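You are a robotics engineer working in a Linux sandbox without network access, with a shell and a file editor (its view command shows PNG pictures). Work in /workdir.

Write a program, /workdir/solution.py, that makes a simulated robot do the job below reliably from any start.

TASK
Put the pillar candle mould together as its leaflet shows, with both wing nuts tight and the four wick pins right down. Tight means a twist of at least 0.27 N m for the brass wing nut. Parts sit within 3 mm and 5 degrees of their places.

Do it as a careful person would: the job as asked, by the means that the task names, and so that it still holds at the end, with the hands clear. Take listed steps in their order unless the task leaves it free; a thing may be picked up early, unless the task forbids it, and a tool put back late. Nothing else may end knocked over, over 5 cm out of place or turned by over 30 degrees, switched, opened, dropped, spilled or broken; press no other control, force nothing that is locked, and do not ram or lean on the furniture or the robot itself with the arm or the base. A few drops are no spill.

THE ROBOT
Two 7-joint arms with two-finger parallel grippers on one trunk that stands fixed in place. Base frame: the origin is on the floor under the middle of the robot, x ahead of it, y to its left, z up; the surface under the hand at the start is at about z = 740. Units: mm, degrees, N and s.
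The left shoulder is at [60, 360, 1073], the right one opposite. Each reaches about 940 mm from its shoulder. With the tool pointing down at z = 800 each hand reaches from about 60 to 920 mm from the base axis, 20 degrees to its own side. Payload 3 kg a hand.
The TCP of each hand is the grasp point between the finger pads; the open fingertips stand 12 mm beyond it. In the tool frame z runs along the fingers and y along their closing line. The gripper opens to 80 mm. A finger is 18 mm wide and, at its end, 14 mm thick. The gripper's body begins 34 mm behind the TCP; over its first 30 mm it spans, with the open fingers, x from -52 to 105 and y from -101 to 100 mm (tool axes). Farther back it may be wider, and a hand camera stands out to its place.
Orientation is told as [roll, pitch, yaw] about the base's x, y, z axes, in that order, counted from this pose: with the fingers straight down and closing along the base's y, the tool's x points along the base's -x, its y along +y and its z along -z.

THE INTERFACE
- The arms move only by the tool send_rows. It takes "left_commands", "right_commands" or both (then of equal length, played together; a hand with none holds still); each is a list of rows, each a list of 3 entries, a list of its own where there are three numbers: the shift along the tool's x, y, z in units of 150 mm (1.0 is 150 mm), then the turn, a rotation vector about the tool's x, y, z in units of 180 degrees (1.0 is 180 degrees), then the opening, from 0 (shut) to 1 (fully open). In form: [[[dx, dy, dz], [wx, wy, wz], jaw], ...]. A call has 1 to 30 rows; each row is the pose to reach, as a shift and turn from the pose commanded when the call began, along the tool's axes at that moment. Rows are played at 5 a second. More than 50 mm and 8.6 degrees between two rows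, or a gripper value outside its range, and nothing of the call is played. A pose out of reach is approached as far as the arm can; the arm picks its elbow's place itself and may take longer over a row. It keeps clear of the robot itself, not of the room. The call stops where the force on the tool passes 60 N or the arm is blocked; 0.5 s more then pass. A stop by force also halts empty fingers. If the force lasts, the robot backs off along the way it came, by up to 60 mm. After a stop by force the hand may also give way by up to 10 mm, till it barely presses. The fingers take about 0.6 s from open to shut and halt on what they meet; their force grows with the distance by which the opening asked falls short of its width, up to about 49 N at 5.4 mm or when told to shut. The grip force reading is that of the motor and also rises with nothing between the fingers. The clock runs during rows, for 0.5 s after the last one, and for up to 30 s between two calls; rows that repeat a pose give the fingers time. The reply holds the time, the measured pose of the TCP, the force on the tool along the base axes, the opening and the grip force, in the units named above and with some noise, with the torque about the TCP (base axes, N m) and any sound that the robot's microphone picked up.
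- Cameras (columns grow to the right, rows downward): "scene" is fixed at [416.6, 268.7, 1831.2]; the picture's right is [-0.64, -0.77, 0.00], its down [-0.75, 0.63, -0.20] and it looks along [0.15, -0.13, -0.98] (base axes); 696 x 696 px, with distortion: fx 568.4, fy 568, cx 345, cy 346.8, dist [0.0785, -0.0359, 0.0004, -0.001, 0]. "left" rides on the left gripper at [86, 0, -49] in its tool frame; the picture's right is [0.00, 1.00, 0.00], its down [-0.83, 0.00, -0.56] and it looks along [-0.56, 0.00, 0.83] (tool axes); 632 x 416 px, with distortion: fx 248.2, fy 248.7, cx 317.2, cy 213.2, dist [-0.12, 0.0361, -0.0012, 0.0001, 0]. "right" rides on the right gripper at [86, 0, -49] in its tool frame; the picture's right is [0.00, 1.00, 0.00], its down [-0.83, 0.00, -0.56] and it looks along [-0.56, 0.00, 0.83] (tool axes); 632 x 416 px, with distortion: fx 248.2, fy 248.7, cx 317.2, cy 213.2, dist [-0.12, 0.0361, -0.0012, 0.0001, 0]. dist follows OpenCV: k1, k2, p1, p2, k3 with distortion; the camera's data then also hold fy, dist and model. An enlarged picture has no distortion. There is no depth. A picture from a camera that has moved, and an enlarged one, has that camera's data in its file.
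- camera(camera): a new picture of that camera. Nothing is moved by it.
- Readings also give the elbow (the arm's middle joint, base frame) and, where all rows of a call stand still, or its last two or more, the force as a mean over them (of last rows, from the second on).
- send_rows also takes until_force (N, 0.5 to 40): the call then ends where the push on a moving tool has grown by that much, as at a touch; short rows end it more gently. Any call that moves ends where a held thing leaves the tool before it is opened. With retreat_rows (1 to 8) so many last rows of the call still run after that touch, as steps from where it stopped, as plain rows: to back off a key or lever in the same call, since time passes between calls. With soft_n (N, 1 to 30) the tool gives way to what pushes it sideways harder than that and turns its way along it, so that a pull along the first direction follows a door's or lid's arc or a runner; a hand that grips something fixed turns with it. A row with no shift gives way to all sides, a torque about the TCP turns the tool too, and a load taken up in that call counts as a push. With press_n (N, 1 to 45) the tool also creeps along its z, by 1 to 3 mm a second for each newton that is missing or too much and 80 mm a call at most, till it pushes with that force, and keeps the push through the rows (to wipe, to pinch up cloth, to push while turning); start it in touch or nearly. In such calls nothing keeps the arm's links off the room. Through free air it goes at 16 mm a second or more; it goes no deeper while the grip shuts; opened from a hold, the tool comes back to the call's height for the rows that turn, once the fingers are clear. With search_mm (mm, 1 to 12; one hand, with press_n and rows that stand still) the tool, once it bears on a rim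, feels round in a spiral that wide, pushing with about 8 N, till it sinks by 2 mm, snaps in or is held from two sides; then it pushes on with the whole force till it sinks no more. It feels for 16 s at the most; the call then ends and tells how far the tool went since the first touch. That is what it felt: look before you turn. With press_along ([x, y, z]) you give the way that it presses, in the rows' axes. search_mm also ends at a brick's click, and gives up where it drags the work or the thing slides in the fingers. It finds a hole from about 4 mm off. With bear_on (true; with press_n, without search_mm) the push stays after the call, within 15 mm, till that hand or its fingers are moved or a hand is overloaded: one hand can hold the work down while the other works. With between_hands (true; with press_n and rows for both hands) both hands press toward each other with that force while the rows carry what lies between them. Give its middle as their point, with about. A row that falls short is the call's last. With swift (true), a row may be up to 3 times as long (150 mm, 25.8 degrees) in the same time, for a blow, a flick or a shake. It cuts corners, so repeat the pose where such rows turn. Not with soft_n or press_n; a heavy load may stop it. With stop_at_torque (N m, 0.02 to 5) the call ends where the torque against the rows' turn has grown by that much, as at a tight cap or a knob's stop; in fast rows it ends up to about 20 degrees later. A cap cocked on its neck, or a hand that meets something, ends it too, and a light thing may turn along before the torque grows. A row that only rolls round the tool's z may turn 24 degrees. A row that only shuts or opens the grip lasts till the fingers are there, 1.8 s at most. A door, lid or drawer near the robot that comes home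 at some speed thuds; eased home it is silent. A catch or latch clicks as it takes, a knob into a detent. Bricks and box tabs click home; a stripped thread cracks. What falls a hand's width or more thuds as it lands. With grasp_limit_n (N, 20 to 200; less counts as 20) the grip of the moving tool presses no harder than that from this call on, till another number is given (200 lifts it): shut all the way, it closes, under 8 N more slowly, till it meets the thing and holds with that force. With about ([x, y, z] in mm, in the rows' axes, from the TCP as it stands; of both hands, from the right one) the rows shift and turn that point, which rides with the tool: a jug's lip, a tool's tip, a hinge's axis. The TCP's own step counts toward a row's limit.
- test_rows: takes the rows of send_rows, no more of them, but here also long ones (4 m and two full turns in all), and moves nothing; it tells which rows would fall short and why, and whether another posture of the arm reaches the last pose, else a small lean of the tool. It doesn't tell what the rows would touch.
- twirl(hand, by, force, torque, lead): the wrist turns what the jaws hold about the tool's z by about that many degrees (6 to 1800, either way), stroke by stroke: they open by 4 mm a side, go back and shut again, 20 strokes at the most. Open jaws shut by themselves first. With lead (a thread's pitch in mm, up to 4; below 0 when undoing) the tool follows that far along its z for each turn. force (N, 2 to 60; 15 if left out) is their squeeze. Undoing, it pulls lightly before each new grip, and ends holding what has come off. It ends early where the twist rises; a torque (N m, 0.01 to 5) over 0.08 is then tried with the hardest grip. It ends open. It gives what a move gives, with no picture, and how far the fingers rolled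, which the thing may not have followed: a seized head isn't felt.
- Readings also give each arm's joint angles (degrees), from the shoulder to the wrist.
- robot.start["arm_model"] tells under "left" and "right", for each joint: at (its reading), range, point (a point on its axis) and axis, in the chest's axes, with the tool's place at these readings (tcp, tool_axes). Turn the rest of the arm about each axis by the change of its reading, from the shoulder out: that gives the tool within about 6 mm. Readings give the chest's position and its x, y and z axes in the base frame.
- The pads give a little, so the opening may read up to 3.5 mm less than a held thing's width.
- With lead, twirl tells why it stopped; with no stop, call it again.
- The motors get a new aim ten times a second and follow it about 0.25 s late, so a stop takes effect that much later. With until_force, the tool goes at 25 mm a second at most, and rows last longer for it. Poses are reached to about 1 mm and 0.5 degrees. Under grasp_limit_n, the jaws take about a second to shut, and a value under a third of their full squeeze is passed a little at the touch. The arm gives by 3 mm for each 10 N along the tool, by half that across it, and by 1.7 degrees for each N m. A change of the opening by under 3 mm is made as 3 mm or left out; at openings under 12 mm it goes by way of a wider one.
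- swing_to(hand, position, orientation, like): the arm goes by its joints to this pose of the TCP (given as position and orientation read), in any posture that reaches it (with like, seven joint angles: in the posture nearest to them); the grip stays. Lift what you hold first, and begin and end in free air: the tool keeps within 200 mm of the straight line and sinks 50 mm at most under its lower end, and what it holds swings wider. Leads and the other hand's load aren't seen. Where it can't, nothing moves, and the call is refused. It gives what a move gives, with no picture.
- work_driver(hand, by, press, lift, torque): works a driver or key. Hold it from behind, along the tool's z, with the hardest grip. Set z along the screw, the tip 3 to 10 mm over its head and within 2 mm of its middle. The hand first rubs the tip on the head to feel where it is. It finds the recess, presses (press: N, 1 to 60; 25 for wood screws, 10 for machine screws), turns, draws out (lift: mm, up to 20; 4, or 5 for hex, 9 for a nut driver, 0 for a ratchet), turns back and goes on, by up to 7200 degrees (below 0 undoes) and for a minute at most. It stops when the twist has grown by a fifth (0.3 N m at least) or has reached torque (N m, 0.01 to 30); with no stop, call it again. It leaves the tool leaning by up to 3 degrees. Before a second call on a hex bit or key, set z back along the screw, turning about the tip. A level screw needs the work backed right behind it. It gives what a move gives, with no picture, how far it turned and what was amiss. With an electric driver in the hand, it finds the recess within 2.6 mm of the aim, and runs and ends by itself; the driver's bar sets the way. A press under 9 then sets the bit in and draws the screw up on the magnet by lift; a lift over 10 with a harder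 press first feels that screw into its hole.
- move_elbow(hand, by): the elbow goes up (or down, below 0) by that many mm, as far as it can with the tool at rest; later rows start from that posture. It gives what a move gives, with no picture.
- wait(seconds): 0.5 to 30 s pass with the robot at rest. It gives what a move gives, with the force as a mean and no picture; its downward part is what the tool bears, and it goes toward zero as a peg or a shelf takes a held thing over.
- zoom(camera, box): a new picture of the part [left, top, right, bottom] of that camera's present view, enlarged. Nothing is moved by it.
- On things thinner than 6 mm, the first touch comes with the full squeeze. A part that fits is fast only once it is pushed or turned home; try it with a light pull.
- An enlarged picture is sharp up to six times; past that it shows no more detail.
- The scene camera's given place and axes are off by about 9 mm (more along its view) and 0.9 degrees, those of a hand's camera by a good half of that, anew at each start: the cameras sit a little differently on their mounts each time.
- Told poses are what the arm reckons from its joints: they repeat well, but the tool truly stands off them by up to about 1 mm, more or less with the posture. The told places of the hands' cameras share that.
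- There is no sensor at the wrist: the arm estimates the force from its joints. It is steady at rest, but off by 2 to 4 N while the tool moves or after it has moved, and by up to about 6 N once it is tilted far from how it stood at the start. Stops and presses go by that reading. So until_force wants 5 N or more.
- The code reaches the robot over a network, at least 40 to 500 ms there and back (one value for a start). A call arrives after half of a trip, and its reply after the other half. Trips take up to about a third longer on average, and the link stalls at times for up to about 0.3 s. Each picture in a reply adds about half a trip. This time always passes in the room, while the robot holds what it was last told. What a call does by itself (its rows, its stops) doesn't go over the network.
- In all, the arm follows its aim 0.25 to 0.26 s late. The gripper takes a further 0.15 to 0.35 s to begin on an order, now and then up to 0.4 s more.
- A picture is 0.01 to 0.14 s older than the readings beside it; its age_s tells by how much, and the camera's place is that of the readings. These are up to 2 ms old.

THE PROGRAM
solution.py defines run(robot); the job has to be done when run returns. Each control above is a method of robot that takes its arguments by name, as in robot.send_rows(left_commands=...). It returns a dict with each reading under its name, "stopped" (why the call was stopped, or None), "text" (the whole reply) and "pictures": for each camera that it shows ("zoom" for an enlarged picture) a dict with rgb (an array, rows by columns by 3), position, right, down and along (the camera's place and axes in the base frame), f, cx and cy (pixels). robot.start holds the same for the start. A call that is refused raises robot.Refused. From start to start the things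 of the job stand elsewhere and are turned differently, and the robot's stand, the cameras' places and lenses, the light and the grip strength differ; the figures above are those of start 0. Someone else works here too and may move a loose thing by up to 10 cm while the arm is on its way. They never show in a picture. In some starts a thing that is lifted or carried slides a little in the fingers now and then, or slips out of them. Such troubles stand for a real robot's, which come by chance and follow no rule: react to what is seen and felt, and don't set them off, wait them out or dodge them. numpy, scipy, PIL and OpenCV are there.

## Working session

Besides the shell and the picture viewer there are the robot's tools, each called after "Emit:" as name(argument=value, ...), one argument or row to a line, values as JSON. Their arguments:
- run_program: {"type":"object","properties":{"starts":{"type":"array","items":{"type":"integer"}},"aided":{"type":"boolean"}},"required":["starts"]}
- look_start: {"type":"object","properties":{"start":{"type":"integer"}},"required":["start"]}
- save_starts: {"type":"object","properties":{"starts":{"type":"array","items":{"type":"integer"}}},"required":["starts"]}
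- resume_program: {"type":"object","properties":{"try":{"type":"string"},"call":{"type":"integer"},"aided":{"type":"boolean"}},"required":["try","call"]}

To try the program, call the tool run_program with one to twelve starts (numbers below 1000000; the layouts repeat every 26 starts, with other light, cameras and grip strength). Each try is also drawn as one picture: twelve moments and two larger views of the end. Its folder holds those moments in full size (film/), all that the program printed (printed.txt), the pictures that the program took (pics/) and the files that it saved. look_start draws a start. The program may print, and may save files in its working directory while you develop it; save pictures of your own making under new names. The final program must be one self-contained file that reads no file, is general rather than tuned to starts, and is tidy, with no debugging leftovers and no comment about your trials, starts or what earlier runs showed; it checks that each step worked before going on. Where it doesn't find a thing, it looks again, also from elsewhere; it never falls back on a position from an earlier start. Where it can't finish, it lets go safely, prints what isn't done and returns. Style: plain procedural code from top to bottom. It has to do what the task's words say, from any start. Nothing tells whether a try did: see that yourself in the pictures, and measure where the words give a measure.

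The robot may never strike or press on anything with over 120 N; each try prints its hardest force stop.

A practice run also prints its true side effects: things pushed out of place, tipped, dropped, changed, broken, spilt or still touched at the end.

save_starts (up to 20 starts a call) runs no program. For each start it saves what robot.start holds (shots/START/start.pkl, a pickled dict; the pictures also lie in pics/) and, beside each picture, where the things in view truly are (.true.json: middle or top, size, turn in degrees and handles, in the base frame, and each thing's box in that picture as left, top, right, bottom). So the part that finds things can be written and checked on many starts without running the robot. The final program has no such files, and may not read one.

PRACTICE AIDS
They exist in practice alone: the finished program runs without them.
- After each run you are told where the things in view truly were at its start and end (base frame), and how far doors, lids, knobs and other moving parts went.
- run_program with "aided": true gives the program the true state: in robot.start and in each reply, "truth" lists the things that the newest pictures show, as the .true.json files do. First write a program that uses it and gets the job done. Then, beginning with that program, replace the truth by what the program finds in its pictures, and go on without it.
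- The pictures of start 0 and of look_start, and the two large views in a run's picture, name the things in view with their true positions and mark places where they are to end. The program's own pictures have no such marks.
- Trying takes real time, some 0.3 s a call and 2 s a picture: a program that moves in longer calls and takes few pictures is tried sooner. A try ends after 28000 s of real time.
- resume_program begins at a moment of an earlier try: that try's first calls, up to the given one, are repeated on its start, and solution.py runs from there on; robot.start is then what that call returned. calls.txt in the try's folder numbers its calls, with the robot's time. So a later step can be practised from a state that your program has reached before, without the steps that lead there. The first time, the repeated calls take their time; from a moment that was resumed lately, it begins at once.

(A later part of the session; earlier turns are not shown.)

```bash
cd /workdir/dev; cat p6_handle.py
```

```text
# ---------------------------------------------------------------- picking up and putting down

def extent(part):
    return carry(part.pose, np.vstack(solids_of(part.kind)))


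def middle_of(part):
    """The middle of a part, or of a pin's knob."""
    return carry(part.pose, solids_of("pin")[0]).mean(0) if part.kind == "pin" else extent(part).mean(0)


def in_front(view, piece, part):
    points = extent(part)
    return piece[:, 2].max() > points[:, 2].max() - 8 and length(piece - view.eye[0]).min() < length(points - view.eye[0]).min()


def visible_shape(part):
    """A part's shape, less what is sunk in the mould or the holder, and squashed if it is rubber in a grip."""
    shape, scale, floor = SHAPES[part.kind], 1, vec(-np.inf, -np.inf, 0)
    if part.kind == "plug" and part.held is not None:
        scale = (1, (reading(part.hand, "opening") + 1.5) / WIDTH["plug"], 1)
    if part.kind in ("plug", "guide", "pin") and part.seat is not None:
        floor[2] = S.table + HOME[part.kind] + ENTRY[part.kind] - part.pose[0][2]
    elif part.kind == "pin" and part.hand is None:
        floor[2] = HOLDER_TOP - PIN_IN_HOLDER
        shape = shape_of(shape.solids + [ring(3.6, 0)])
    return shape_of([np.maximum(solid * scale, floor) for solid in shape.solids],
                    [mark * scale for mark in shape.marks], shape.shades)


def sight(part, views, spread, reach, axes=np.eye(3), needed=0.5):
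    """Fits a part's pose to some pictures. Returns whether the part is there."""
    pieces = rods(S.stand) + silhouettes(part)
    blockers = [piece for piece in pieces if any(in_front(view, piece, part) for view in views)]
    pose, quality, _ = fit(views, visible_shape(part), part.pose, spread, reach, blockers, axes)
    if quality > needed:
        part.pose = pose
    return quality > needed


def postures(kind):
    """The ways that a part may lie, as rotations."""
    ways = [(0, 0, 0)]
    if kind == "plate":
        ways += [(yaw, 0, 0) for yaw in range(-178, 0, 2)]
    elif kind == "nut":
        ways += [(yaw, 0, 0) for yaw in range(15, 180, 15)]
        ways += [(yaw, 90, roll) for yaw in range(0, 360, 15) for roll in (71, 90, 109)]
    elif kind == "pin":
        ways += [(yaw, 87, 0) for yaw in range(0, 360, 4)]
    elif kind == "tube":
        ways += [(yaw, slant, 0) for slant in (20, 70) for yaw in range(0, 360, 30)]
        ways += [(yaw, 90, 0) for yaw in range(0, 180, 10)]
    else:
        ways += [(0, 180, 0)] + [(yaw, slant, 0) for slant in (25, 55, 90, 150) for yaw in range(0, 360, 20)]
    return turn("ZYZ", ways)


def recognise(kind, views, place, blockers):
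    """The pose in which a part lying on a place explains the pictures best, as (quality, pose)."""
    shape, guesses = SHAPES[kind], []
    for axes in postures(kind):
        points = np.vstack(solids_of(kind)) @ axes.T
        middle = np.vstack(solids_of(kind)[:1 if kind == "pin" else None]).mean(0) @ axes.T
        pose, votes = (place - (*middle[:2], points[:, 2].min()), axes), 0
        for view in views:
            edge, normals, shades = outline(view, shape, pose, blockers)
            if len(edge) >= 10:
                edge = carry(pose, edge)
                votes += best_shift(view, project(view, edge), normals, shades, 12 * scale_at(view, edge))[1]
        guesses.append((votes, pose))
    guesses.sort(key=lambda guess: -guess[0])
    fits = [fit(views, shape, pose, (8, 8, 4, 8, 8, 8), 12, blockers) for _, pose in guesses[:8]]
    pose, quality, _ = max(fits, key=lambda result: result[1])
    return quality, pose


def taken(part, place):
    """Whether another part of the same kind is known to be at a place."""
    return any(other.kind == part.kind and other is not part and other.sure
               and length(middle_of(other)[:2] - place[:2]) < 20 for other in S.parts)


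def stood_on_table(pose):
    return upright([*pose[0][:2], S.table], heading(pose[1][:, 0]))


def examine(part, place):
    """Looks closely at a place from two sides. Returns whether the part is there, in whatever posture."""
    views, target = [], place + 12 * UP
    for vantage in vantages("left", target):
        S.jaw["left"] = 80
        travel("left", vantage.position, vantage.attitude)
        views.append(look("left", target, {"plate": 160, "pin": 120}.get(part.kind, 75)))
    quality, pose = recognise(part.kind, views, place, rods(S.stand))
    print("EXAMINE", part.kind, quality, pose[0], lean(pose))
    if quality < 0.6 or taken(part, middle_of(SimpleNamespace(kind=part.kind, pose=pose))):
        return False
    part.pose = stood_on_table(pose) if lean(pose) < 5 and pose[0][2] < S.table + 3 else pose
    return True


def gripped(part, hand):
    return -4.5 - 13 * (part.kind == "plug") < reading(hand, "opening") - WIDTH[part.kind] < 3


def check_load(part):
    """Measures how a part lies in the fingers. Returns the picture, or None if the part is not made out."""
    part.pose = chain(tool_pose(part.hand), part.held)
    if not gripped(part, part.hand):
        raise Trouble("the " + part.kind + " has left the fingers")
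    view = look(part.hand, extent(part), 12)
    spread = vec(2, 0.4, 2, 0.4, 1 if part.kind == "pin" else 3, 3 if part.kind == "nut" else 0.6)
    for slack, needed in ((1, 0.6), (3, 0.4)):
        if sight(part, [view], spread * slack, 6 * slack, view.tool[1], needed):
            shift, axes = chain(inverse(view.tool), part.pose)
            ray = shift - S.mount[part.hand][0]
            part.held = shift + LOOKS_NEARER.get(part.kind, 0) * ray / length(ray), axes
            return view
    return None


def lowest_tip(attitude):
    """From the TCP to about where the tips of the shut fingers are lowest."""
    corners = block((-9, 9), (-14, 14), (TIP,)) @ frame(attitude).T
    return np.average(corners, 0, np.exp(-corners[:, 2] / 2))


def grip_point(part, attitude):
    """Where the TCP holds a part: on its axis, but high enough for the finger tips to clear what it lies on."""
    point = carry(part.pose, (0, 0, GRIP_HEIGHT[part.kind]))
    if part.kind == "nut" and lean(part.pose) > 45:  # one wing tip may lie on the table
        point -= lowest_tip(attitude) * (1, 1, 0)
    floor = S.table if part.kind == "plate" else max(extent(part)[:, 2].min(), S.table)
    return vec(*point[:2], max(point[2], floor + 0.8 + abs(frame(attitude)[2]) @ (9, 0, TIP)))


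def grip_yaw(part):
    return heading(part.pose[1][:, 2]) if lean(part.pose) > 12 else heading(part.pose[1][:, 0]) + 90


def grips(part, hand):
    """The ways to grip a part. A lying one is best taken so that tilting the tool can stand it up."""
    slant, axes, choices = lean(part.pose), part.pose[1], yaws(hand, part.pose[0])
    if part.kind in KEYED or 12 < slant < 168:
        choices = grip_yaw(part) + np.arange(-360, 361, 180)
    for yaw in choices:
        towards = 1 if slant > 168 else np.cos(np.radians(yaw - heading(axes[:, 2])))
        for tilt in (0, 10, -10, 20, -20, 30, -30, 40, -40, 50, -50) + (5, -5, 15, -15, 25, -25, 47) * (len(choices) < 9):
            position, cost = grip_point(part, (yaw, tilt, 0)), abs(tilt) / 10 + 60 * (hand == "right")
            if slant > 12:
                least_lean = slant - towards * tilt - (44 if towards > 0 else 50 + FALLS_UPRIGHT.get(part.kind, 0))
                cost += abs(towards * tilt - min(slant, 50)) / 4 if least_lean < 0 else 25
                cost += 10 * (part.kind == "nut" and abs(tilt) > 20)
            else:
                cost += 4 * (tilt != 0)
            yield hand, position, (yaw, tilt, 0), cost
            if slant <= 12 and abs(tilt) >= 20 and part.kind in ("plug", "tube", "guide"):  # the very tips reach farther
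                yield hand, position + 7 * np.sign(tilt) * turn("z", yaw)[:, 0], (yaw, tilt, 0), cost + 15


def best_grip(part):
    return cheapest([grip for hand in SIDE for grip in grips(part, hand)], WIDTH[part.kind] + 13, part)


def hover(way):
    """The place above a pose from where a part is looked at, as high as the arm reaches."""
    heights = [height for height in (70, 55, 40) if stretch(way.hand, way.position + height * UP, way.attitude) < FULL_STRETCH]
    return way.position + max(heights, default=30) * UP


def approach(part, way):
    """Goes above a pose at a part and looks where exactly the part is."""
    travel(way.hand, hover(way), way.attitude)
    spread = (5, 5, 0.2, 1.5, 1.5, 3) if part.kind == "pin" or lean(part.pose) > 12 else (5, 5, 0.2, 0.1, 0.1, 3)
    if not sight(part, [look(way.hand, extent(part), 25)], spread, 12):
        raise Trouble("the " + part.kind + " is not where it was")


def touches(part):
    """The ways to set the tips of the shut fingers on the top of a part."""
    top = vec(*middle_of(part)[:2], min(extent(part)[:, 2].max(), S.table + (17 if part.kind == "plug" else 99)))
    for hand in SIDE:
        outward = turn("z", bearing(hand, top))[:, 0]
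        for attitude in block(yaws(hand, top, 8), (0, 15, -15, 30, -30), (0, 20, -20, 30, -30, 36, -36)):
            position = top - lowest_tip(attitude)
            for short in (0, 8):
                yield hand, position - short * outward, attitude, length(attitude[1:]) / 10 + short + 10 * (hand == "right")


def pinches(nut):
    """The ways to pinch a nut by its hub, with the wings sticking out on both sides."""
    middle = middle_of(nut)
    for hand in SIDE:
        for attitude in block(yaws(hand, middle, 6), (0, 15, -15, 30), (0,)):
            askew = abs(wrap(attitude[0] - grip_yaw(nut) - 90, 180))
            if askew < 40:
                cost = askew / 3 + abs(attitude[1]) / 10 + 10 * (hand == "right")
                yield hand, vec(*middle[:2], grip_point(nut, attitude)[2] + 0.7), attitude, cost


def draw_in(part):
    """Slides a part that cannot be gripped where it lies to a place where it can."""
    pose, around, shifts = part.pose, obstacles(part), []
    for shift in np.vstack([ring(distance, 0)[::3] for distance in (40, 80)]):
        part.pose = pose[0] + shift, pose[1]
        on_table = carry(inverse(S.bench), part.pose[0])[1] < S.bench_width - 30
        grip = on_table and gaps(swept(extent(part), -0.8 * shift), around).min() > 4 and best_grip(part)
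        shifts += [(grip.cost, shift)] if grip else []
    part.pose = pose
    holds, opening = (pinches, 46) if part.kind == "nut" else (touches, 0)
    for _, shift in sorted(shifts, key=lambda entry: entry[0])[:6]:
        way = cheapest(holds(part), opening, part, shift)
        if way:
            break
    else:
        raise Trouble("there is no room to grip the " + part.kind)
    S.jaw[way.hand] = 60
    approach(part, way)
    position = way.position + part.pose[0] - pose[0]
    if not cheapest([(way.hand, position, way.attitude, 0)], opening, part):
        return
    set_jaws(way.hand, opening)
    go(way.hand, vec(*position[:2], S.at[way.hand][2]))
    move(way.hand, position - (0 if opening else 15) * UP, step=3, until_force=7)
    if S.at[way.hand][2] > position[2] + 4:
        raise Trouble("the fingers do not get down to the " + part.kind)
    if opening:
        set_jaws(way.hand, 0)
    else:
        go(way.hand, S.at[way.hand] - 1.5 * UP)
    part.pose = part.pose[0] + shift, part.pose[1]
    go(way.hand, vec(*position[:2], S.at[way.hand][2]) + shift, step=5, until_force=25)
    set_jaws(way.hand, opening)
    go(way.hand, S.at[way.hand] + 50 * UP)


def pick(part, grip):
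    """Grips a part. Returns False if the grip does not suit the part as it is seen from close by."""
    hand, attitude = grip.hand, grip.attitude
    offset = grip.position - grip_point(part, attitude)
    S.jaw[hand] = WIDTH[part.kind] + 13
    approach(part, grip)
    position = grip_point(part, attitude) + offset
    if part.kind in KEYED or 15 < lean(part.pose) < 165:
        attitude[0] += wrap(grip_yaw(part) - attitude[0], 180)
    if not cheapest([(hand, position, attitude, 0)], S.jaw[hand], part):
        return False
    go(hand, vec(*position[:2], position[2] + 25 if grip.gap > 8 else S.at[hand][2]), attitude)
    go(hand, position, step=8, until_force=10)
    set_jaws(hand, 0)
    if not gripped(part, hand):
        raise Trouble("the grip on the " + part.kind + " failed")
    shift, axes = chain(inverse(tool_pose(hand)), part.pose)
    shift[1] = -GRIP_HEIGHT[part.kind] * axes[1, 2]
    part.hand, part.held = hand, (shift, axes if part.kind in KEYED else axes @ turn("z", heading(axes[1]) - 90))
    return True


def carrying(part, place, yaw):
    """The tool's position and attitude that stand a held part upright at a place."""
    x, y, z = part.held[1][:, 2]
    attitude = vec(yaw, heading((np.hypot(y, z), x)), heading((-z, -y)))
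    return place - frame(attitude) @ part.held[0], attitude


def let_go(part):
    hand = part.hand
    part.pose = chain(tool_pose(hand), part.held)
    set_jaws(hand, WIDTH[part.kind] + 11)
    part.held = None
    go(hand, S.at[hand] + 60 * UP, step=20)


def free_spots(near):
    """Places on the table with much room round them, that the left hand reaches from straight above."""
    around = obstacles()
    spots = block(np.arange(460, 740, 20), np.arange(-100, 520, 20), (S.table,))
    room = np.array([gaps(spot[None], around).min() for spot in spots])
    worth = room.clip(None, 110) - length(spots - near) / 40 - (length((spots - SHOULDER["left"])[:, :2]) - 720).clip(0)
    for _ in range(6):
        best = spots[worth.argmax()]
        worth[length(spots - best) < 70] = -np.inf
        yield best


def load_points(part, position, attitude):
    return carry(chain((position, frame(attitude)), part.held), np.vstack(solids_of(part.kind)))


def resting(part, spot, attitude):
    """Where the tool has to be for its load to touch the table at a spot."""
    points = load_points(part, np.zeros(3), attitude)
    return spot - (*points[:, :2].mean(0), points[:, 2].min())


def landings(part, spots):
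    """The ways to put a held part down: upright, else on its side, else as it was taken."""
    x, _, z = part.held[1][:, 2]
    erect, hand, around = heading((-z, x)), part.hand, obstacles()
    for spot in spots:
        for tilt in {S.att[hand][1].round(), 0, *np.linspace(-55, 55, 23), erect if abs(erect) < 55 else 0}:
            slant = abs(wrap(tilt - erect))
            if slant < FALLS_UPRIGHT.get(part.kind, 0):
                cost = slant
            elif abs(slant - 90) < 11 or abs(slant - lean(part.pose)) < 3:
                cost = 100 + abs(slant - 90)
            else:
                continue
            for yaw in yaws(hand, spot, 15):
                position, extra = resting(part, spot, (yaw, tilt, 0)), 0
                if slant > 45:  # it has to be taken up again with the tool leaning towards its top
                    top = wrap(heading(frame((yaw, tilt, 0)) @ part.held[1][:, 2]))
                    again = [cheapest([("left", spot + 17 * UP, (top + off, 50, 0), 0)], WIDTH[part.kind] + 13) for off in (-15, 15)]
                    extra = sum(grip.cost if grip else 50 for grip in again)
                if gaps(load_points(part, position, (yaw, tilt, 0)), around).min() > 10:
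                    yield hand, position, (yaw, tilt, 0), cost + extra


def set_down(part):
    """Puts a held part down on a free spot, as nearly upright as the hand can."""
    landing = cheapest(landings(part, free_spots(part.pose[0])), WIDTH[part.kind] + 11)
    if not landing:
        raise Trouble("there is no room to put the " + part.kind + " down")
    hand, attitude = part.hand, landing.attitude
    spot = landing.position - resting(part, np.zeros(3), attitude)
    travel(hand, landing.position + 12 * UP, attitude)
    beyond = 0.7 if check_load(part) else 8
    move(hand, resting(part, spot, attitude) - beyond * UP, step=3, until_force=8)
    let_go(part)
```

```bash
cd /workdir/dev; cat p7_build.py p8_main.py
```

```text
# ---------------------------------------------------------------- putting parts in their places

def occupant(kind, seat):
    return next((part for part in S.parts if part.kind == kind and part.seat == seat), None)


def host_of(kind, seat):
    """The part that receives this one; None where the stand does."""
    return occupant(HOST.get(kind), 0 if HOST.get(kind) == "plate" else seat)


def home(kind, seat):
    """Where a part's foot belongs: centred on what receives it."""
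    host, centre = host_of(kind, seat), carry(S.stand, (seat, 0, 0))
    if host and kind != "nut":
        centre = carry(host.pose, (seat * (kind == "guide"), 0, 0))
    return vec(*centre[:2], S.table + HOME[kind])


def sits_at(part, place, short):
    off = part.pose[0] - place
    return length(off - np.clip(off[2], 0, short) * UP) < 2.8 and lean(part.pose) < 4


def seen_in_place(part, views=None, short=0.0):
    """Whether a part is seen in its place in the mould, or at most that much short of it."""
    place, nut = home(part.kind, part.seat), part.kind == "nut"
    guess = upright(place + np.clip(part.pose[0][2] - place[2], 0, short) * UP, heading((part.pose if nut else S.stand)[1][:, 0]))
    spread = (0.7, 0.7, 2, 0.3, 0.3, 10) if nut else (1.5, 1.5, 0.3 + short / 4, 0.7, 0.7, 1)
    for angle in range(0, 180 if nut else 1, 20):
        part.pose = chain(guess, upright((0, 0, 0), angle))
        views = views or [look(part.hand, extent(part), 15)]
        if sight(part, views, spread, 3 + short / 3, needed=0.6 if nut else 0.5):
            return sits_at(part, place, short)
    return False


def shift_mould(pose):
    for part in S.parts:
        if part.seat is not None:
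            part.pose = chain(pose, chain(inverse(S.stand), part.pose))
    S.stand = pose


def look_at_mould():
    """Pictures of the mould from both its long sides. Notes where it stands now."""
    views, across = [], heading(S.stand[1][:, 0]) + vec(-90, 90)
    S.jaw["left"] = 80
    for yaw in sorted(across, key=lambda angle: abs(angle - S.att["left"][0])):
        travel("left", S.stand[0] + 190 * UP, (yaw, 0, 0))
        views.append(look("left", carry(S.stand, block((-150, 150), (-40, 40), (0, ROD_TOP))), 10))
    for reach in (12, 0):
        pose, quality, _ = fit(views, SHAPES["stand"], S.stand, (4, 4, 0.05, 0.02, 0.02, 2), reach, rods(S.stand) + silhouettes())
        if quality < 0.45:
            raise Trouble("the stand is not where it was")
        shift_mould(pose)
    return views


def best_seating(part, seat):
    """The best way to hold a part in its place, or None if this grip does not allow any."""
    kind, hand, place = part.kind, part.hand, home(part.kind, seat)
    choices = {"plate": heading(S.stand[1][:, 0]) + vec(-90, 90), "nut": [bearing(hand, place) + 70]}
    ways = [carrying(part, place + {"plate": 5, "pin": 21}.get(kind, 1) * UP, yaw) for yaw in choices.get(kind, yaws(hand, place, 6))]
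    if kind not in ("plate", "pin") and (hand == "right" or abs(ways[0][1][1]) > 23):
        return None
    return cheapest([(hand, *way, 0) for way in ways], WIDTH[kind] + 11)


def in_the_way(part):
    """A loose part that can be taken and that keeps the hand from this one, or None."""
    for other in loose("plug") + loose("tube") + loose("guide"):
        if other is not part and length(other.pose[0] - part.pose[0]) < 220:
            pose, other.pose = other.pose, upright((0, 0, 0))
            grip, other.pose = best_grip(part), pose
            if grip and best_grip(other):
                return other
    return None


def fetch(part, seat):
    """Takes a part up so that it can go into its place, by way of a better spot if need be. Returns the yaw for it."""
    for _ in range(8):
        moved = part if best_grip(part) else in_the_way(part) or part
        grip, moved.sure = best_grip(moved), False
        if not grip:
            draw_in(moved)
        elif not pick(moved, grip):
            continue
        elif moved is part and (seating := best_seating(part, seat)):
            return seating.attitude[0]
        else:
            set_down(moved)
        if lean(moved.pose) < 6 and (grip or moved.kind not in KEYED):
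            moved.pose = stood_on_table(moved.pose)
        elif not examine(moved, vec(*middle_of(moved)[:2], S.table)):
            raise Trouble("the " + moved.kind + " did not stay where it was put")
        moved.sure = True
    raise Trouble("no grip on the " + part.kind + " suits its place")


def start_thread(nut, place, yaw):
    """Gives a held nut its first turn on the rod and pulls lightly. Returns whether the thread has taken."""
    for angle in (60, 120, 180, 240):
        go("left", *carrying(nut, place - (0.5 + THREAD_PITCH * angle / 360) * UP, yaw - angle), rest=0)
    pause()
    low = reading("left", "position")
    go("left", low + 2.5 * UP, rest=3)
    print("PULL", reading("left", "position") - low, reading("left", "contact_force"))
    rise = reading("left", "position")[2] - low[2]
    go("left", low)
    return rise < 1.3


def arm_error(part, seat, view):
    """How far off its known place the mould appears from the arm's present posture."""
    host = host_of(part.kind, seat)
    shape, pose = (visible_shape(host), host.pose) if host else (SHAPES["stand"], S.stand)
    blockers = [piece for piece in rods(S.stand) + silhouettes(host) if piece[:, 2].max() > pose[0][2] + 12]
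    seen, quality, _ = fit([view], shape, pose, (0.3, 0.3, 0.01, 0.01, 0.01, 0.01), 0, blockers)
    print("ARM", seen[0] - pose[0], quality)
    return (seen[0] - pose[0]) * (quality > 0.6 and length(seen[0] - pose[0]) < 2)


def insert(part, seat, yaw):
    """Lowers a held part into its place, feeling for it, and lets go."""
    kind, hand, place = part.kind, part.hand, home(part.kind, seat)
    short = LATER.get(kind, 0)
    position, attitude = carrying(part, place, yaw)
    travel(hand, position + (ENTRY[kind] + 12) * UP, attitude)
    for offset in ((0, 0), (0, 0), (1, 0), (-1, 0), (0, 1), (0, -1), (2.4, 0), (-2.4, 0), (0, 2), (0, -2)):
        view = check_load(part)
        if not view:
            raise Trouble("the " + kind + " is not made out in the fingers")
        if kind == "plate":
            yaw += wrap(heading(S.stand[1][:, 0]) - heading(frame(carrying(part, place, yaw)[1]) @ part.held[1][:, 0]), 180)
        target = place + arm_error(part, seat, view) + turn("z", yaw)[:, :2] @ offset
        position, attitude = carrying(part, target, yaw)
        go(hand, position + (ENTRY[kind] + 4) * UP, attitude)
        move(hand, position + (short - 5) * UP, step=5 if kind == "pin" else 2.5, until_force=14 if kind == "plate" else 8)
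        rest = reading(hand, "position")[2] - position[2]
        print("REST", kind, rest - short, reading(hand, "contact_force"))
        if not gripped(part, hand):
            raise Trouble("the " + part.kind + " left the fingers")
        if rest < short + HIGHEST.get(kind, 3) and (kind != "nut" or start_thread(part, target + short * UP, yaw)):
            part.seat = seat
            return let_go(part)
        go(hand, position + (ENTRY[kind] + 8) * UP, step=10)
    raise Trouble("the " + kind + " does not go into its place")


def twist(count):
    """The mean of some readings of the torque against a clockwise turn."""
    readings = []
    for _ in range(count):
        pause()
        readings.append(reading("left", "torque")[2])
    print("TW", np.array(readings), tool_attitude("left")[0].round(1), reading("left", "opening"))
    return np.mean(readings)


def spin(end):
    """Pushes a free nut round by its wings to that yaw, and turns the fingers back off them."""
    move("left", None, (end, 0, 0), swing=23, stop_at_torque=0.45)
    yaw = S.att["left"][0]
    if move("left", None, (yaw + 8, 0, 0), rest=0):  # the arm may take this for losing a load, and stop once
        go("left", None, (yaw + 8, 0, 0), rest=0)
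    return yaw + WING_PLAY


def stand_slip(rod):
    """By how many degrees the mould is seen to have turned clockwise about a rod."""
    view, plate = look("left"), occupant("plate", 0)
    guesses = [chain(plate.pose, chain(upright((rod, 0, 0), -angle), upright((-rod, 0, 0)))) for angle in range(0, 13, 3)]
    fits = [fit([view], SHAPES["plate"], guess, (2, 3, 0.5, 0.2, 0.2, 1.5), 0, silhouettes(plate)) for guess in guesses]
    pose, quality, _ = max(fits, key=lambda result: result[1])
    print("SLIP", wrap(heading(plate.pose[1][:, 0]) - heading(pose[1][:, 0])), quality)
    return wrap(heading(plate.pose[1][:, 0]) - heading(pose[1][:, 0]))


def twist_home(rod, end):
    """Turns a nut slowly by its hub, at most to that yaw. Returns whether it has come tight."""
    idle, held = twist(1), 0
    set_jaws("left", 0)
    while S.att["left"][0] > end + 2:
        yaw = max(end, S.att["left"][0] - (8 if held > 0.2 else 16))
        move("left", None, (yaw, 0, 0), swing=4, rest=0, stop_at_torque=TIGHT)
        held = twist(3) - idle
        slipped = held > 0.2 and stand_slip(rod) > 3
        if slipped or held > TIGHT:
            loaded = twist(10)
            set_jaws("left", 20)
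            idle = twist(1)  # each move shifts the reading, so this is taken again without one
            print("TWIST", loaded - idle, yaw, slipped)
            if loaded - idle > (TIGHT_ENOUGH if slipped else TIGHT):
                return True
            if slipped:
                raise Trouble("the stand turns with the nut")
            set_jaws("left", 0)
    set_jaws("left", 20)
    return False


def screw_down(nut, gap=None):
    """Turns a nut half a turn at a time, with the fingers between its wings: to that gap over the plate, or else tight."""
    place, heights = home("nut", nut.seat), np.zeros(0)
    end = bearing("left", place) - 150
    nut.hand, S.jaw["left"] = "left", 20
    travel("left", vec(*place[:2], nut.pose[0][2] + 40), (end, 0, 0))
    for _ in range(20):
        if not seen_in_place(nut, None, LATER["nut"]):
            raise Trouble("the nut is not seen on its rod")
        heights, wings = np.r_[heights[-3:], nut.pose[0][2] - place[2]], heading(nut.pose[1][:, 0])
        to_go = (heights.mean() - gap) / THREAD_PITCH * 360 if gap else np.inf
        print("NUT", nut.pose[0] - place, wings, heights.mean())
        if to_go < 60:
            return
        start, foot = end + 60 + (wings - end - 80) % 180, place + heights.mean() * UP
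        go("left", None, (start if gap else start + 20, 0, 0), swing=23)
        raise_elbow("left")
        go("left", foot + 15 * UP, step=5, until_force=10)
        tight = not gap and twist_home(nut.seat, end)
        turned = start + 20 - (spin(max(end, start + 20 - WING_PLAY - to_go)) if gap else S.att["left"][0])
        heights -= THREAD_PITCH * turned / 360
        nut.pose = upright(place + heights.mean() * UP, wings - turned)
        go("left", foot + 40 * UP)
        if tight:
            return
    raise Trouble("the nut does not go down")


def tighten_nuts():
    """Tightens the nuts by turns, since each can tip the plate towards the other."""
    for rod in (RODS[1], RODS[0], RODS[1]):
        screw_down(occupant("nut", rod))
        look_at_mould()
    S.tight = True


def press_down(part):
    """Presses a tube or a pin home with the finger tips, and feels how high it stands."""
    opening, height = (0, PIN_LENGTH) if part.kind == "pin" else (28, TUBE_HEIGHT)
    top = home(part.kind, part.seat) + (height + TIP) * UP
    way = cheapest([(hand, top, (yaw, 0, 0), 9 * (hand != part.hand)) for hand in SIDE for yaw in yaws(hand, top)], opening, part)
    if not way:
        raise Trouble("there is no room to press the " + part.kind + " down")
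    part.hand, S.jaw[way.hand] = way.hand, opening
    travel(way.hand, top + 45 * UP, way.attitude)
    set_jaws(way.hand, opening)
    go(way.hand, top + (LATER.get(part.kind, 0) + 12) * UP)
    for force in (10, 25, 40):
        touched = move(way.hand, top - (5 + force / 2.5) * UP, step=2.5, until_force=force)
        rest = reading(way.hand, "position")[2] - top[2]
        print("PRESS", rest, reading(way.hand, "contact_force"), S.reply.get("sound"))
        go(way.hand, top + (max(rest, 0) + 3) * UP)
        if rest < 0.8:
            break
    S.jaw[way.hand] = opening + 35
    go(way.hand, top + 45 * UP)
    if not touched or abs(rest) > 2.5:
        raise Trouble("the " + part.kind + " does not go right down")


def fit_part(kind, seat):
    """Fills one place of the mould and checks it."""
    part = occupant(kind, seat)
    views = look_at_mould() if part and kind not in LATER else None
    if not part:
        part = min(loose(kind), key=lambda candidate: getattr(best_grip(candidate), "cost", np.inf))
        insert(part, seat, fetch(part, seat))
    if kind == "nut":  # a nut that bears on the plate alone would lever it off the other rod
        screw_down(part, LATER["nut"] if S.tight else 0.5 if loose("nut") else 1.1)
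    if kind in ("tube", "pin"):
        press_down(part)
    if not seen_in_place(part, views):
        raise Trouble("the " + kind + " is not seen in its place")
    part.done = part.sure = True


# ---------------------------------------------------------------- after a setback

def clear_hand(hand):
    """Puts down what a hand holds, opens it and lifts it."""
    pause()
    resync(hand)
    part = load_of(hand)
    if part:
        part.pose = chain(tool_pose(hand), part.held)
        if gripped(part, hand):
            try:
                return set_down(part)
            except Trouble as trouble:
                print("While putting down:", trouble)
                if gripped(part, hand):
                    move(hand, vec(*S.at[hand][:2], S.table + 8), until_force=8)
        part.held = None
    set_jaws(hand, min(reading(hand, "opening") + 8, 80))
    go(hand, vec(*S.at[hand][:2], max(S.at[hand][2], S.table + 170)), step=20)


def audit():
    """Checks the stand and the uppermost parts of the mould. Those that are not in place count as loose again."""
    try:
        views = look_at_mould()
    except Trouble:
        travel("left", *LOOKOUTS[0])
        kind, top = ("plate", HOME["nut"]) if occupant("plate", 0) else ("stand", STAND_TOP)
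        place, axes = find_bar(look_round(), kind, top)[1]
        shift_mould((vec(*place[:2], S.table), axes))
        views = look_at_mould()
    for part in [part for part in S.parts if part.seat is not None]:
        hosts = [host_of(other.kind, other.seat) for other in S.parts if other.seat is not None]
        if any(host is part for host in hosts) or part.kind == "tube" and occupant("plate", 0):
            continue
        part.sure = seen_in_place(part, views, 0 if part.done else LATER.get(part.kind, 0))
        if not part.sure:
            print("A", part.kind, "is not in its place.")
            part.seat, part.done = None, False


def strays(part, views):
    """The places that look like a lost part and where no other is known to be, the likeliest first."""
    if part.kind == "plate":
        part.pose = find_bar(views, "plate", PLATE_ON_REST)[1]
        return [part.pose[0], vec(*part.pose[0][:2], S.table)]
    around, found = obstacles(part), []
    for floor in (0, 20, HOME["nut"]):
        for score, xy in spot(views, part.kind, floor) + spot(views, part.kind, floor, fallen=True):
            place = vec(*xy, S.table + floor)
            borne = floor == 0 or gaps(place[None] - 12 * UP, around).min() < 5
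            if borne and gaps(place[None] + 14 * UP, around).min() > 0 and not taken(part, place):
                found.append((score - length(place - part.pose[0]) / 2000, place))
    places = []
    for _, place in sorted(found, key=lambda entry: -entry[0]):
        if all(length((place - other)[:2]) > 15 for other in places):
            places.append(place)
    return places[:4]


def search(part):
    """Looks for a part where it was last, then all over the table from several places."""
    in_holder = part.kind == "pin" and part.hand is None
    if not in_holder:
        place = vec(*middle_of(part)[:2], max(extent(part)[:, 2].min(), S.table))
        while place[2] > S.table and gaps(place[None], obstacles(part)).min() > 2:
            place[2] -= 1
        if examine(part, place):
            return
    for shift in SHIFTS:
        S.jaw["left"] = 80
        travel("left", *LOOKOUTS[0])
        views = look_round(shift)
        if part.kind == "pin":
            S.holder = find_holder(views)[1]
            for score, xy in pins_in_holder(views):
                if score > 0.4 and not taken(part, xy):
                    part.pose, part.hand = upright([*xy, S.table + PIN_IN_HOLDER]), None
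                    return
        if any(examine(part, place) for place in strays(part, views)):
            return
    raise Trouble("a " + part.kind + " is nowhere to be seen")


def locate(part):
    """Finds a part whose pose is in doubt, and notes if it has come to lie in a place of the mould."""
    search(part)
    part.sure = True
    for kind, seat in open_places():
        if kind == part.kind == open_places()[0][0] and not occupant(kind, seat) and sits_at(part, home(kind, seat), LATER.get(kind, 0)):
            part.seat = seat


def open_places():
    return [(kind, seat) for kind, seats in PLACES.items() for seat in seats if not getattr(occupant(kind, seat), "done", False)]


def assemble():
    """Fills the places in the leaflet's order, and looks everything over after a setback and at the end."""
    doubt, mishaps = False, 0
    while S.setbacks < 8 and mishaps < 25:
        try:
            if doubt or not open_places():
                for hand in SIDE:
                    clear_hand(hand)
                audit()
                if not open_places():
                    return
            for part in S.parts:
                if not part.sure:
                    locate(part)
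            kind, seat = open_places()[0]
            if kind == "guide" and not S.tight:
                tighten_nuts()
            fit_part(kind, seat)
            doubt, S.setbacks = False, 0
        except (Trouble, S.robot.Refused) as trouble:
            print("Setback:", trouble)
            doubt, mishaps, S.setbacks = True, mishaps + 1, S.setbacks + 1


def run(robot):
    begin(robot)
    try:
        survey()
        assemble()
        for hand in SIDE:
            clear_hand(hand)
            travel(hand, PARK[hand], (0, 0, 0))
    except (Trouble, robot.Refused) as trouble:
        print("Stopped:", trouble)
    missing = [kind for kind, _ in open_places()] + ["tightening the nuts"] * (not S.tight)
    print("Not done: " + ", ".join(missing) if missing else "The mould is put together.")
```

```bash
cd /workdir/dev; cat p4_plan.py x_hook.py x_run.py; cat mk.sh sm.sh lg.sh lr.sh
```

```text
# ---------------------------------------------------------------- keeping clear of things

def shell(xs, ys, zs):
    """Points all over the faces of a box."""
    ticks = [np.linspace(low, high, int(abs(high - low) / 12) + 2) for low, high in (xs, ys, zs)]
    points = block(*ticks)
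    return points[sum(np.isin(points[:, k], ticks[k][[0, -1]]) for k in range(3)) > 0]


HAND = np.vstack([shell((-22, 22), (-101, 101), (-34, -90)), shell((-52, -22), (-18, 18), (-44, -82)),
                  shell((78, 110), (-14, 14), (-47, -82)), shell((-20, 20), (45, 88), (-105, -135)),
                  *(shell((x, x + 12), (-12, 12), (-102 + x / 4, -110 + x / 4)) for x in (30, 45, 60)),
                  *(ring(45, z)[::3] for z in range(-100, -240, -20))])


def wrist_place(hand, position, axes):
    """Where the arm's wrist joint lies when the tool stands like this."""
    top = position - 207 * axes[:, 2]
    outward = top - SHOULDER[hand]
    outward -= outward.dot(axes[:, 2]) * axes[:, 2]
    return top - 88 * outward / length(outward)


def stretch(hand, position, attitude):
    return length(wrist_place(hand, position, frame(attitude)) - SHOULDER[hand])


def in_reach(hand, position, attitude):
    """Whether the arm takes this pose with its elbow up and its wrist joints clear of their ends."""
    axes = frame(attitude)
    arm = wrist_place(hand, position, axes) - SHOULDER[hand]
    span, twist = length(arm), SIDE[hand] * (attitude[0] - bearing(hand, position))
    if not (270 < span < FULL_STRETCH and -192 < twist < (45 if attitude[1] < -20 else 105)):
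        return False
    forearm = 12 + np.degrees(np.arccos((47600 + span ** 2) / (786 * span)) - np.arcsin(arm[2] / span))
    outward, sideways = np.degrees(np.arcsin(axes[:, 2] @ turn("z", heading(arm))[:, :2]))
    return outward < 10 or 90 - forearm - outward > abs(sideways) / 2 - 22


def yaws(hand, position, step=10):
    """The yaws that the wrist can take at this place."""
    return bearing(hand, position) + SIDE[hand] * np.arange(-195, 106, step)


def hull_points(hand, position, attitude, opening, load=None):
    """Points on the outside of the hand, the lower arm and the load."""
    axes = frame(attitude)
    wrist = wrist_place(hand, position, axes)
    inward = (SHOULDER[hand] - wrist) / length(SHOULDER[hand] - wrist)
    girth = ring(62, 0)[::6] @ np.array([np.cross(inward, UP), np.cross(inward, np.cross(inward, UP)), inward])
    arm = [wrist + reach * inward + girth for reach in range(-40, 200, 30)]
    carried = [carry(load.held, solid[::3]) for solid in solids_of(load.kind)] if load else []
    return np.vstack([carry((position, axes), np.vstack([HAND, *fingers(opening)[1:], *carried]))] + arm)


def solids_of(kind):
    return SHAPES[kind].solids or [shell((-142, 142), (-26, 26), (0, PLATE_THICK))]


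def slab(pose, half, top, middle=(0, 0), slope=0.0, radius=0.0):
    """An obstacle that is solid all the way down, with its top this high above the pose."""
    x, y, _ = carry(pose, [*middle, 0])
    yaw = np.radians(heading(pose[1][:, 0]))
    return [x, y, np.cos(yaw), np.sin(yaw), *half, radius, pose[0][2] + top, slope]


def column(points):
    middle = (points[:, :2].min(0) + points[:, :2].max(0)) / 2
    return slab(upright([*middle, 0]), (0, 0), points[:, 2].max(), radius=length(points[:, :2] - middle).max())


def obstacles(but=None):
    found = S.scenery + [slab(S.stand, (148, 37), STAND_TOP), slab(S.holder, (90, 27), HOLDER_TOP)]
    found += [slab(S.plate_rest, (95, 38), -7)] + [slab(S.plate_rest, (22, 38), 0, (x, 0)) for x in (-73, 73)]
    found += [slab(S.stand, (0, 0), ROD_TOP, (x, 0), radius=4) for x in RODS]
    for part in S.parts:
        if part is not but and part.held is None:
            if part.kind == "plate":
                found.append(slab(part.pose, (142, 26), PLATE_THICK))
            else:
                found += [column(carry(part.pose, solid)) for solid in solids_of(part.kind)]
    return np.array(found)


def gaps(points, around):
    """How far these points stay from each obstacle nearby."""
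    near = length(around[:, :2] - points[0, :2]) < 420 + around[:, 4:6].max(1)
    x, y, cos, sin, half_u, half_v, radius, top, slope = np.float32(around[near]).T[:, :, None]
    px, py, pz = np.float32(points).T
    u, v = (px - x) * cos + (py - y) * sin, (py - y) * cos - (px - x) * sin
    a, b = abs(u) - half_u, abs(v) - half_v
    beside = np.hypot(a.clip(0), b.clip(0)) + np.maximum(a, b).clip(None, 0) - radius
    above = (pz - top - slope * v.clip(-half_v, half_v)) / np.hypot(1, slope)
    return np.maximum(beside, above).min(1)


def swept(points, shift):
    return np.vstack([points + share * shift for share in np.linspace(0, 1, 4)])


def cheapest(options, opening, but=None, sweep=None):
    """The best of some options (hand, position, attitude, cost), counting crowding; None if all hit something."""
    around, best = obstacles(but), None
    options = [(*way, cost + abs(way[2][0] - S.att[way[0]][0]) / 180 + S.dice.uniform(0, 5 * S.setbacks))
               for *way, cost in options]
    for hand, position, attitude, cost in sorted(options, key=lambda option: option[3]):
        if best and cost >= best.cost:
            break
        if in_reach(hand, position, attitude):
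            points = hull_points(hand, position, attitude, opening)
            gap = gaps(points if sweep is None else swept(points, sweep), around)
            cost += ((16 - gap).clip(0) ** 2).sum() / 16 + max(stretch(hand, position, attitude) - FULL_STRETCH + 12, 0)
            if gap.min() > 0.5 and points[:, 2].min() > S.table + 0.5 and not (best and cost >= best.cost):
                best = SimpleNamespace(hand=hand, position=position, attitude=vec(*attitude), cost=cost, gap=gap.min())
    return best


def load_of(hand):
    return next((part for part in S.parts if part.held is not None and part.hand == hand), None)


def route(hand, position, attitude):
    """Way points up, across and down to a pose, high enough for the hand and its load to pass over all."""
    def drawn_in(place):
        outward = (place - SHOULDER[hand]) * (1, 1, 0)
        return place - outward * max(1 - 770 / length(outward), 0)
    start, begin, around = S.at[hand], S.att[hand], obstacles()
    level = [(start, begin), (position, attitude)]
    if length(attitude - begin) > 15:
        level[1:1] = (drawn_in(start), begin), (drawn_in(position), attitude)
        if max(length(begin[1:]), length(attitude[1:])) > 20 and abs(attitude[0] - begin[0]) > 20:
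            level[2:2] = (drawn_in(start), begin * (1, 0, 0)), (drawn_in(position), attitude * (1, 0, 0))
    steps = [(a + share * (b - a), p + share * (q - p)) for (a, p), (b, q) in zip(level, level[1:])
             for share in np.linspace(0, 1, int(2 + length(b - a) / 15 + length(q - p) / 8))]
    floor = vec(-np.inf, -np.inf, min(max(start[2], position[2]), S.table + 200))
    for place, turned in steps:
        while gaps(hull_points(hand, np.maximum(place, floor), turned, S.jaw[hand], load_of(hand)), around).min() < 18:
            floor += 10 * UP
    return [(np.maximum(place, floor), turned) for place, turned in level] + [(position, attitude)]


def raise_elbow(hand):
    """Brings the elbow back up if it has wandered to one side."""
    sideways = (reading(hand, "elbow") - SHOULDER[hand]) @ turn("z", bearing(hand, S.at[hand]))[:, 1]
    if abs(sideways) > 140 and abs(S.att[hand][1]) < 12:
        S.reply = S.robot.move_elbow(hand=hand, by=150)
        resync(hand)


def unwind_shoulder(hand):
    """Takes an arm whose shoulder has wound itself up into free air, and swings it back to its usual posture."""
    for place, turned in route(hand, vec(540, 380 * SIDE[hand], 1080), np.zeros(3)):
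        move(hand, place, turned)
    S.reply = S.robot.swing_to(hand=hand, position=place.tolist(), orientation=[0, 0, 0], like=[0, 0, 0, 118, 0, 62, 0])
    resync(hand)


def travel(hand, position, attitude):
    """Goes to a pose by a clear way, with the other arm parked. It feels its way down into a narrow place."""
    other = "right" if hand == "left" else "left"
    if length(S.at[other] - PARK[other]) > 20 and length(position - PARK[hand]) > 0:
        travel(other, PARK[other], (0, 0, 0))
    if abs(reading(hand, "joint angles")[2]) > 80 and not load_of(hand):
        unwind_shoulder(hand)
    way = route(hand, vec(*position), vec(*attitude))
    if way[0][0][2] > S.at[hand][2] + 1:
        go(hand, *way[0], step=25)
    if not load_of(hand):
        raise_elbow(hand)
    narrow = gaps(hull_points(hand, *way[-1], S.jaw[hand], load_of(hand)), obstacles()).min() < 8
    for (last, before), (place, turned) in zip(way, way[1:]):
        if length(place - last) + length(turned - before) > 0.01:
            go(hand, place, turned, **({"until_force": 15} if narrow and place is way[-1][0] else {}))


def vantages(hand, target):
    """Two poses from which a hand's camera sees a place from different sides."""
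    around, options = obstacles(), []
    for distance in (170, 240, 320, 420):
        for attitude in ((yaw, tilt, 0) for yaw in yaws(hand, target, 30) for tilt in (0, 15)):
            position = aim(hand, target, distance, attitude)
            eye = carry((position, frame(attitude)), S.mount[hand][0])
            screened = (gaps(np.linspace(target, eye, 30)[6:], around) < 8).any()
            options.append((hand, position, attitude, distance / 20 + 20 * screened))
    first = cheapest(options, 80)
    if not first:
        return []
    apart = [min(length((frame(option[2]) - frame(first.attitude)) @ S.mount[hand][1][:, 2]), 0.75) for option in options]
    return first, cheapest([(*way, cost - 25 * angle) for (*way, cost), angle in zip(options, apart)], 80)


import pickle, time
np.set_printoptions(suppress=True, linewidth=200, precision=2)
_n = [0]
def dump(view, name=None):
    d = dict(vars(view)); d.pop('soft'); d.pop('tone', None)
    pickle.dump(d, open((name or 'v%03d' % view.n) + '.pkl', 'wb'))
_look = look
def look(*a, **k):
    v = _look(*a, **k); v.n = _n[0]; _n[0] += 1; dump(v); return v
def info(hand='left'):
    return f"p{reading(hand,'position')} a{tool_attitude(hand)} F{reading(hand,'contact_force')} Tz{reading(hand,'torque')[2]} o{reading(hand,'opening')} g{reading(hand,'gripper_force')} q{reading(hand,'joint angles').astype(int)} E{((reading(hand, "elbow") - SHOULDER[hand]) @ turn("z", bearing(hand, S.at[hand]))[:, 1]):.0f} t{S.reply['clock']} T{time.time()-_t0:.0f} c{time.process_time():.0f}"
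_t0 = time.time()
def save_state(name):
    d = {k: v for k, v in vars(S).items() if k not in ('robot', 'reply')}
    pickle.dump(d, open(name + '.state', 'wb')); LOG(f"STATE {name} t{S.reply['clock']}")
_fit = fit
_names = {id(v): k for k, v in SHAPES.items()}
def fit(views, shape, guess, spread, reach=0.0, blockers=(), axes=np.eye(3)):
    pose, q, m = _fit(views, shape, guess, spread, reach, blockers, axes)
    if S.parts and not _quiet:
        d = (pose[0] - guess[0]) @ axes; r = Rotation.from_matrix(pose[1] @ guess[1].T).as_rotvec(degrees=True) @ axes
        LOG(f"  fit {_names.get(id(shape))} v{views[0].n} q{q:.2f} n{sum(len(x[1]) for x in m)} d{d} r{r}")
        for v in views:
            pickle.dump((_names.get(id(shape)), guess, spread, reach, list(blockers), axes, pose, q, shape), open(f'f{v.n:03d}_{_names.get(id(shape))}_{len(_log)}.pkl', 'wb'))
    return pose, q, m
_log = []
_vs = visible_shape
def visible_shape(part):
    s = _vs(part); _names[id(s)] = part.kind; return s
def LOG(*a):
    s = " ".join(map(str, a))
    _log.append(s); open('log.txt', 'a').write(s + '\n')
_send = send
LIMIT = [3600, 9]
def send(hand, rows, **o):
    if time.time() - _t0 > LIMIT[0] or sum(l.startswith('Setback') for l in _log) > LIMIT[1]: raise SystemError('dev cutoff')
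    r = _send(hand, rows, **o)
    LOG(f"    {hand[0]} {len(rows)}r e{reading(hand,'position')-S.at[hand]} {info(hand)} {o or ''} {(r or '')[:75]} {S.reply.get('sound') or ''}")
    return r
def wrap_log(name):
    f = globals()[name]
    def g(*a, **k):
        LOG(f"{name} " + ' '.join(f"{x.kind}@{x.pose[0]}" if hasattr(x, 'kind') else str(x)[:40] for x in a)); t = time.time()
        r = f(*a, **k)
        return r
    globals()[name] = g
print = LOG
def load_state(robot, f):
    begin(robot) if 'pictures' in robot.start and 'left' in robot.start['pictures'] and 'right' in robot.start['pictures'] else None
    for k, v in pickle.load(open('/workdir/runs/' + f + '.state', 'rb')).items(): setattr(S, k, v)
    S.robot, S.reply = robot, robot.start
    if 'left_position' not in S.reply: pause()
    for h in SIDE:
        resync(h)
        if not load_of(h): S.jaw[h] = float(reading(h, 'opening'))
    if not hasattr(S, 'dice'):
        S.setbacks, S.dice = 0, np.random.default_rng(0)
        for p in S.parts:
            p.done, p.sure, p.depth_error = p.placed, True, 0
            x = carry(inverse(S.stand), p.pose[0])
            p.seat = min(PLACES[p.kind], key=lambda s: abs(s - x[0])) if p.placed or p.pose[0][2] > S.table + 90 else None
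_quiet = []
_rec = recognise
def recognise(kind, views, place, blockers):
    _quiet.append(1); q, pose = _rec(kind, views, place, blockers); _quiet.pop()
    for v in views:
        pickle.dump((kind, pose, None, 0, list(blockers), None, pose, q, SHAPES[kind]), open(f'f{v.n:03d}_{kind}_{len(_log)}.pkl', 'wb'))
    LOG(f"  recognise {kind} v{[v.n for v in views]} at {place}")
    return q, pose
for _f in 'pick draw_in set_down insert screw_down press_down look_at_mould examine search audit clear_hand calibrate_right'.split(): wrap_log(_f)
_fp = fit_part
def fit_part(kind, seat):
    if seat == PLACES[kind][0]: save_state(kind)
    LOG(f"=== {kind} {seat} t{S.reply['clock']} T{time.time()-_t0:.0f}")
    _fp(kind, seat)
_run = run
def run(robot):
    try:
        _run(robot)
    except SystemError as e:
        LOG("Stopped:", e)
    finally:
        save_state('end')


_tn = tighten_nuts
def tighten_nuts():
    save_state('snug')
    _tn()
_ss = stand_slip
def stand_slip(rod):
    _quiet.append(1); r = _ss(rod); _quiet.pop(); return r
wrap_log('unwind_shoulder')
#!/bin/sh
cd /workdir/dev; cat p[0-9]_*.py "$@" > ../solution.py; python3 -m pyflakes ../solution.py 2>/dev/null | head; python3 -c "import ast;ast.parse(open('/workdir/solution.py').read())"
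#!/bin/sh
for d in /workdir/runs/$1_*; do r=$(basename $d); echo "== $r"; ./lg.sh $r "Setback|Stopped|Not done|put together|STATE (plate|snug|guide|pin|end)|TWIST|While|draw_in|unwind|not in its" 100 | sed 's/the arm stopped on its way: //; s/STATE //' | uniq -c | sed 's/^ *1 //' | head -${2:-30} | tr '\n' ';'; echo; done
#!/bin/sh
# lg.sh run [pattern] : condensed log
grep -v '^    [lr] ' /workdir/runs/$1/log.txt | grep -E "${2:-.}" | sed 's/  */ /g; s/\[ /[/g; s/ \]/]/g; s/\([0-9]\.[0-9][0-9]\)[0-9]*/\1/g' | cut -c1-${3:-150}
#!/bin/sh
# like ll.sh but shorter lines
./ll.sh "$1" "$2" $3 $4 ${5:-1} 400 | sed -E 's/ e\[[^]]*\]//; s/ q\[[^]]*\] E-?[0-9]+//; s/ T[0-9]+ / /; s/; the commanded pose.*//; s/; the comm.*//; s/until_force/uf/; s/stop_at_torque/sat/' | cut -c1-${6:-170}
```

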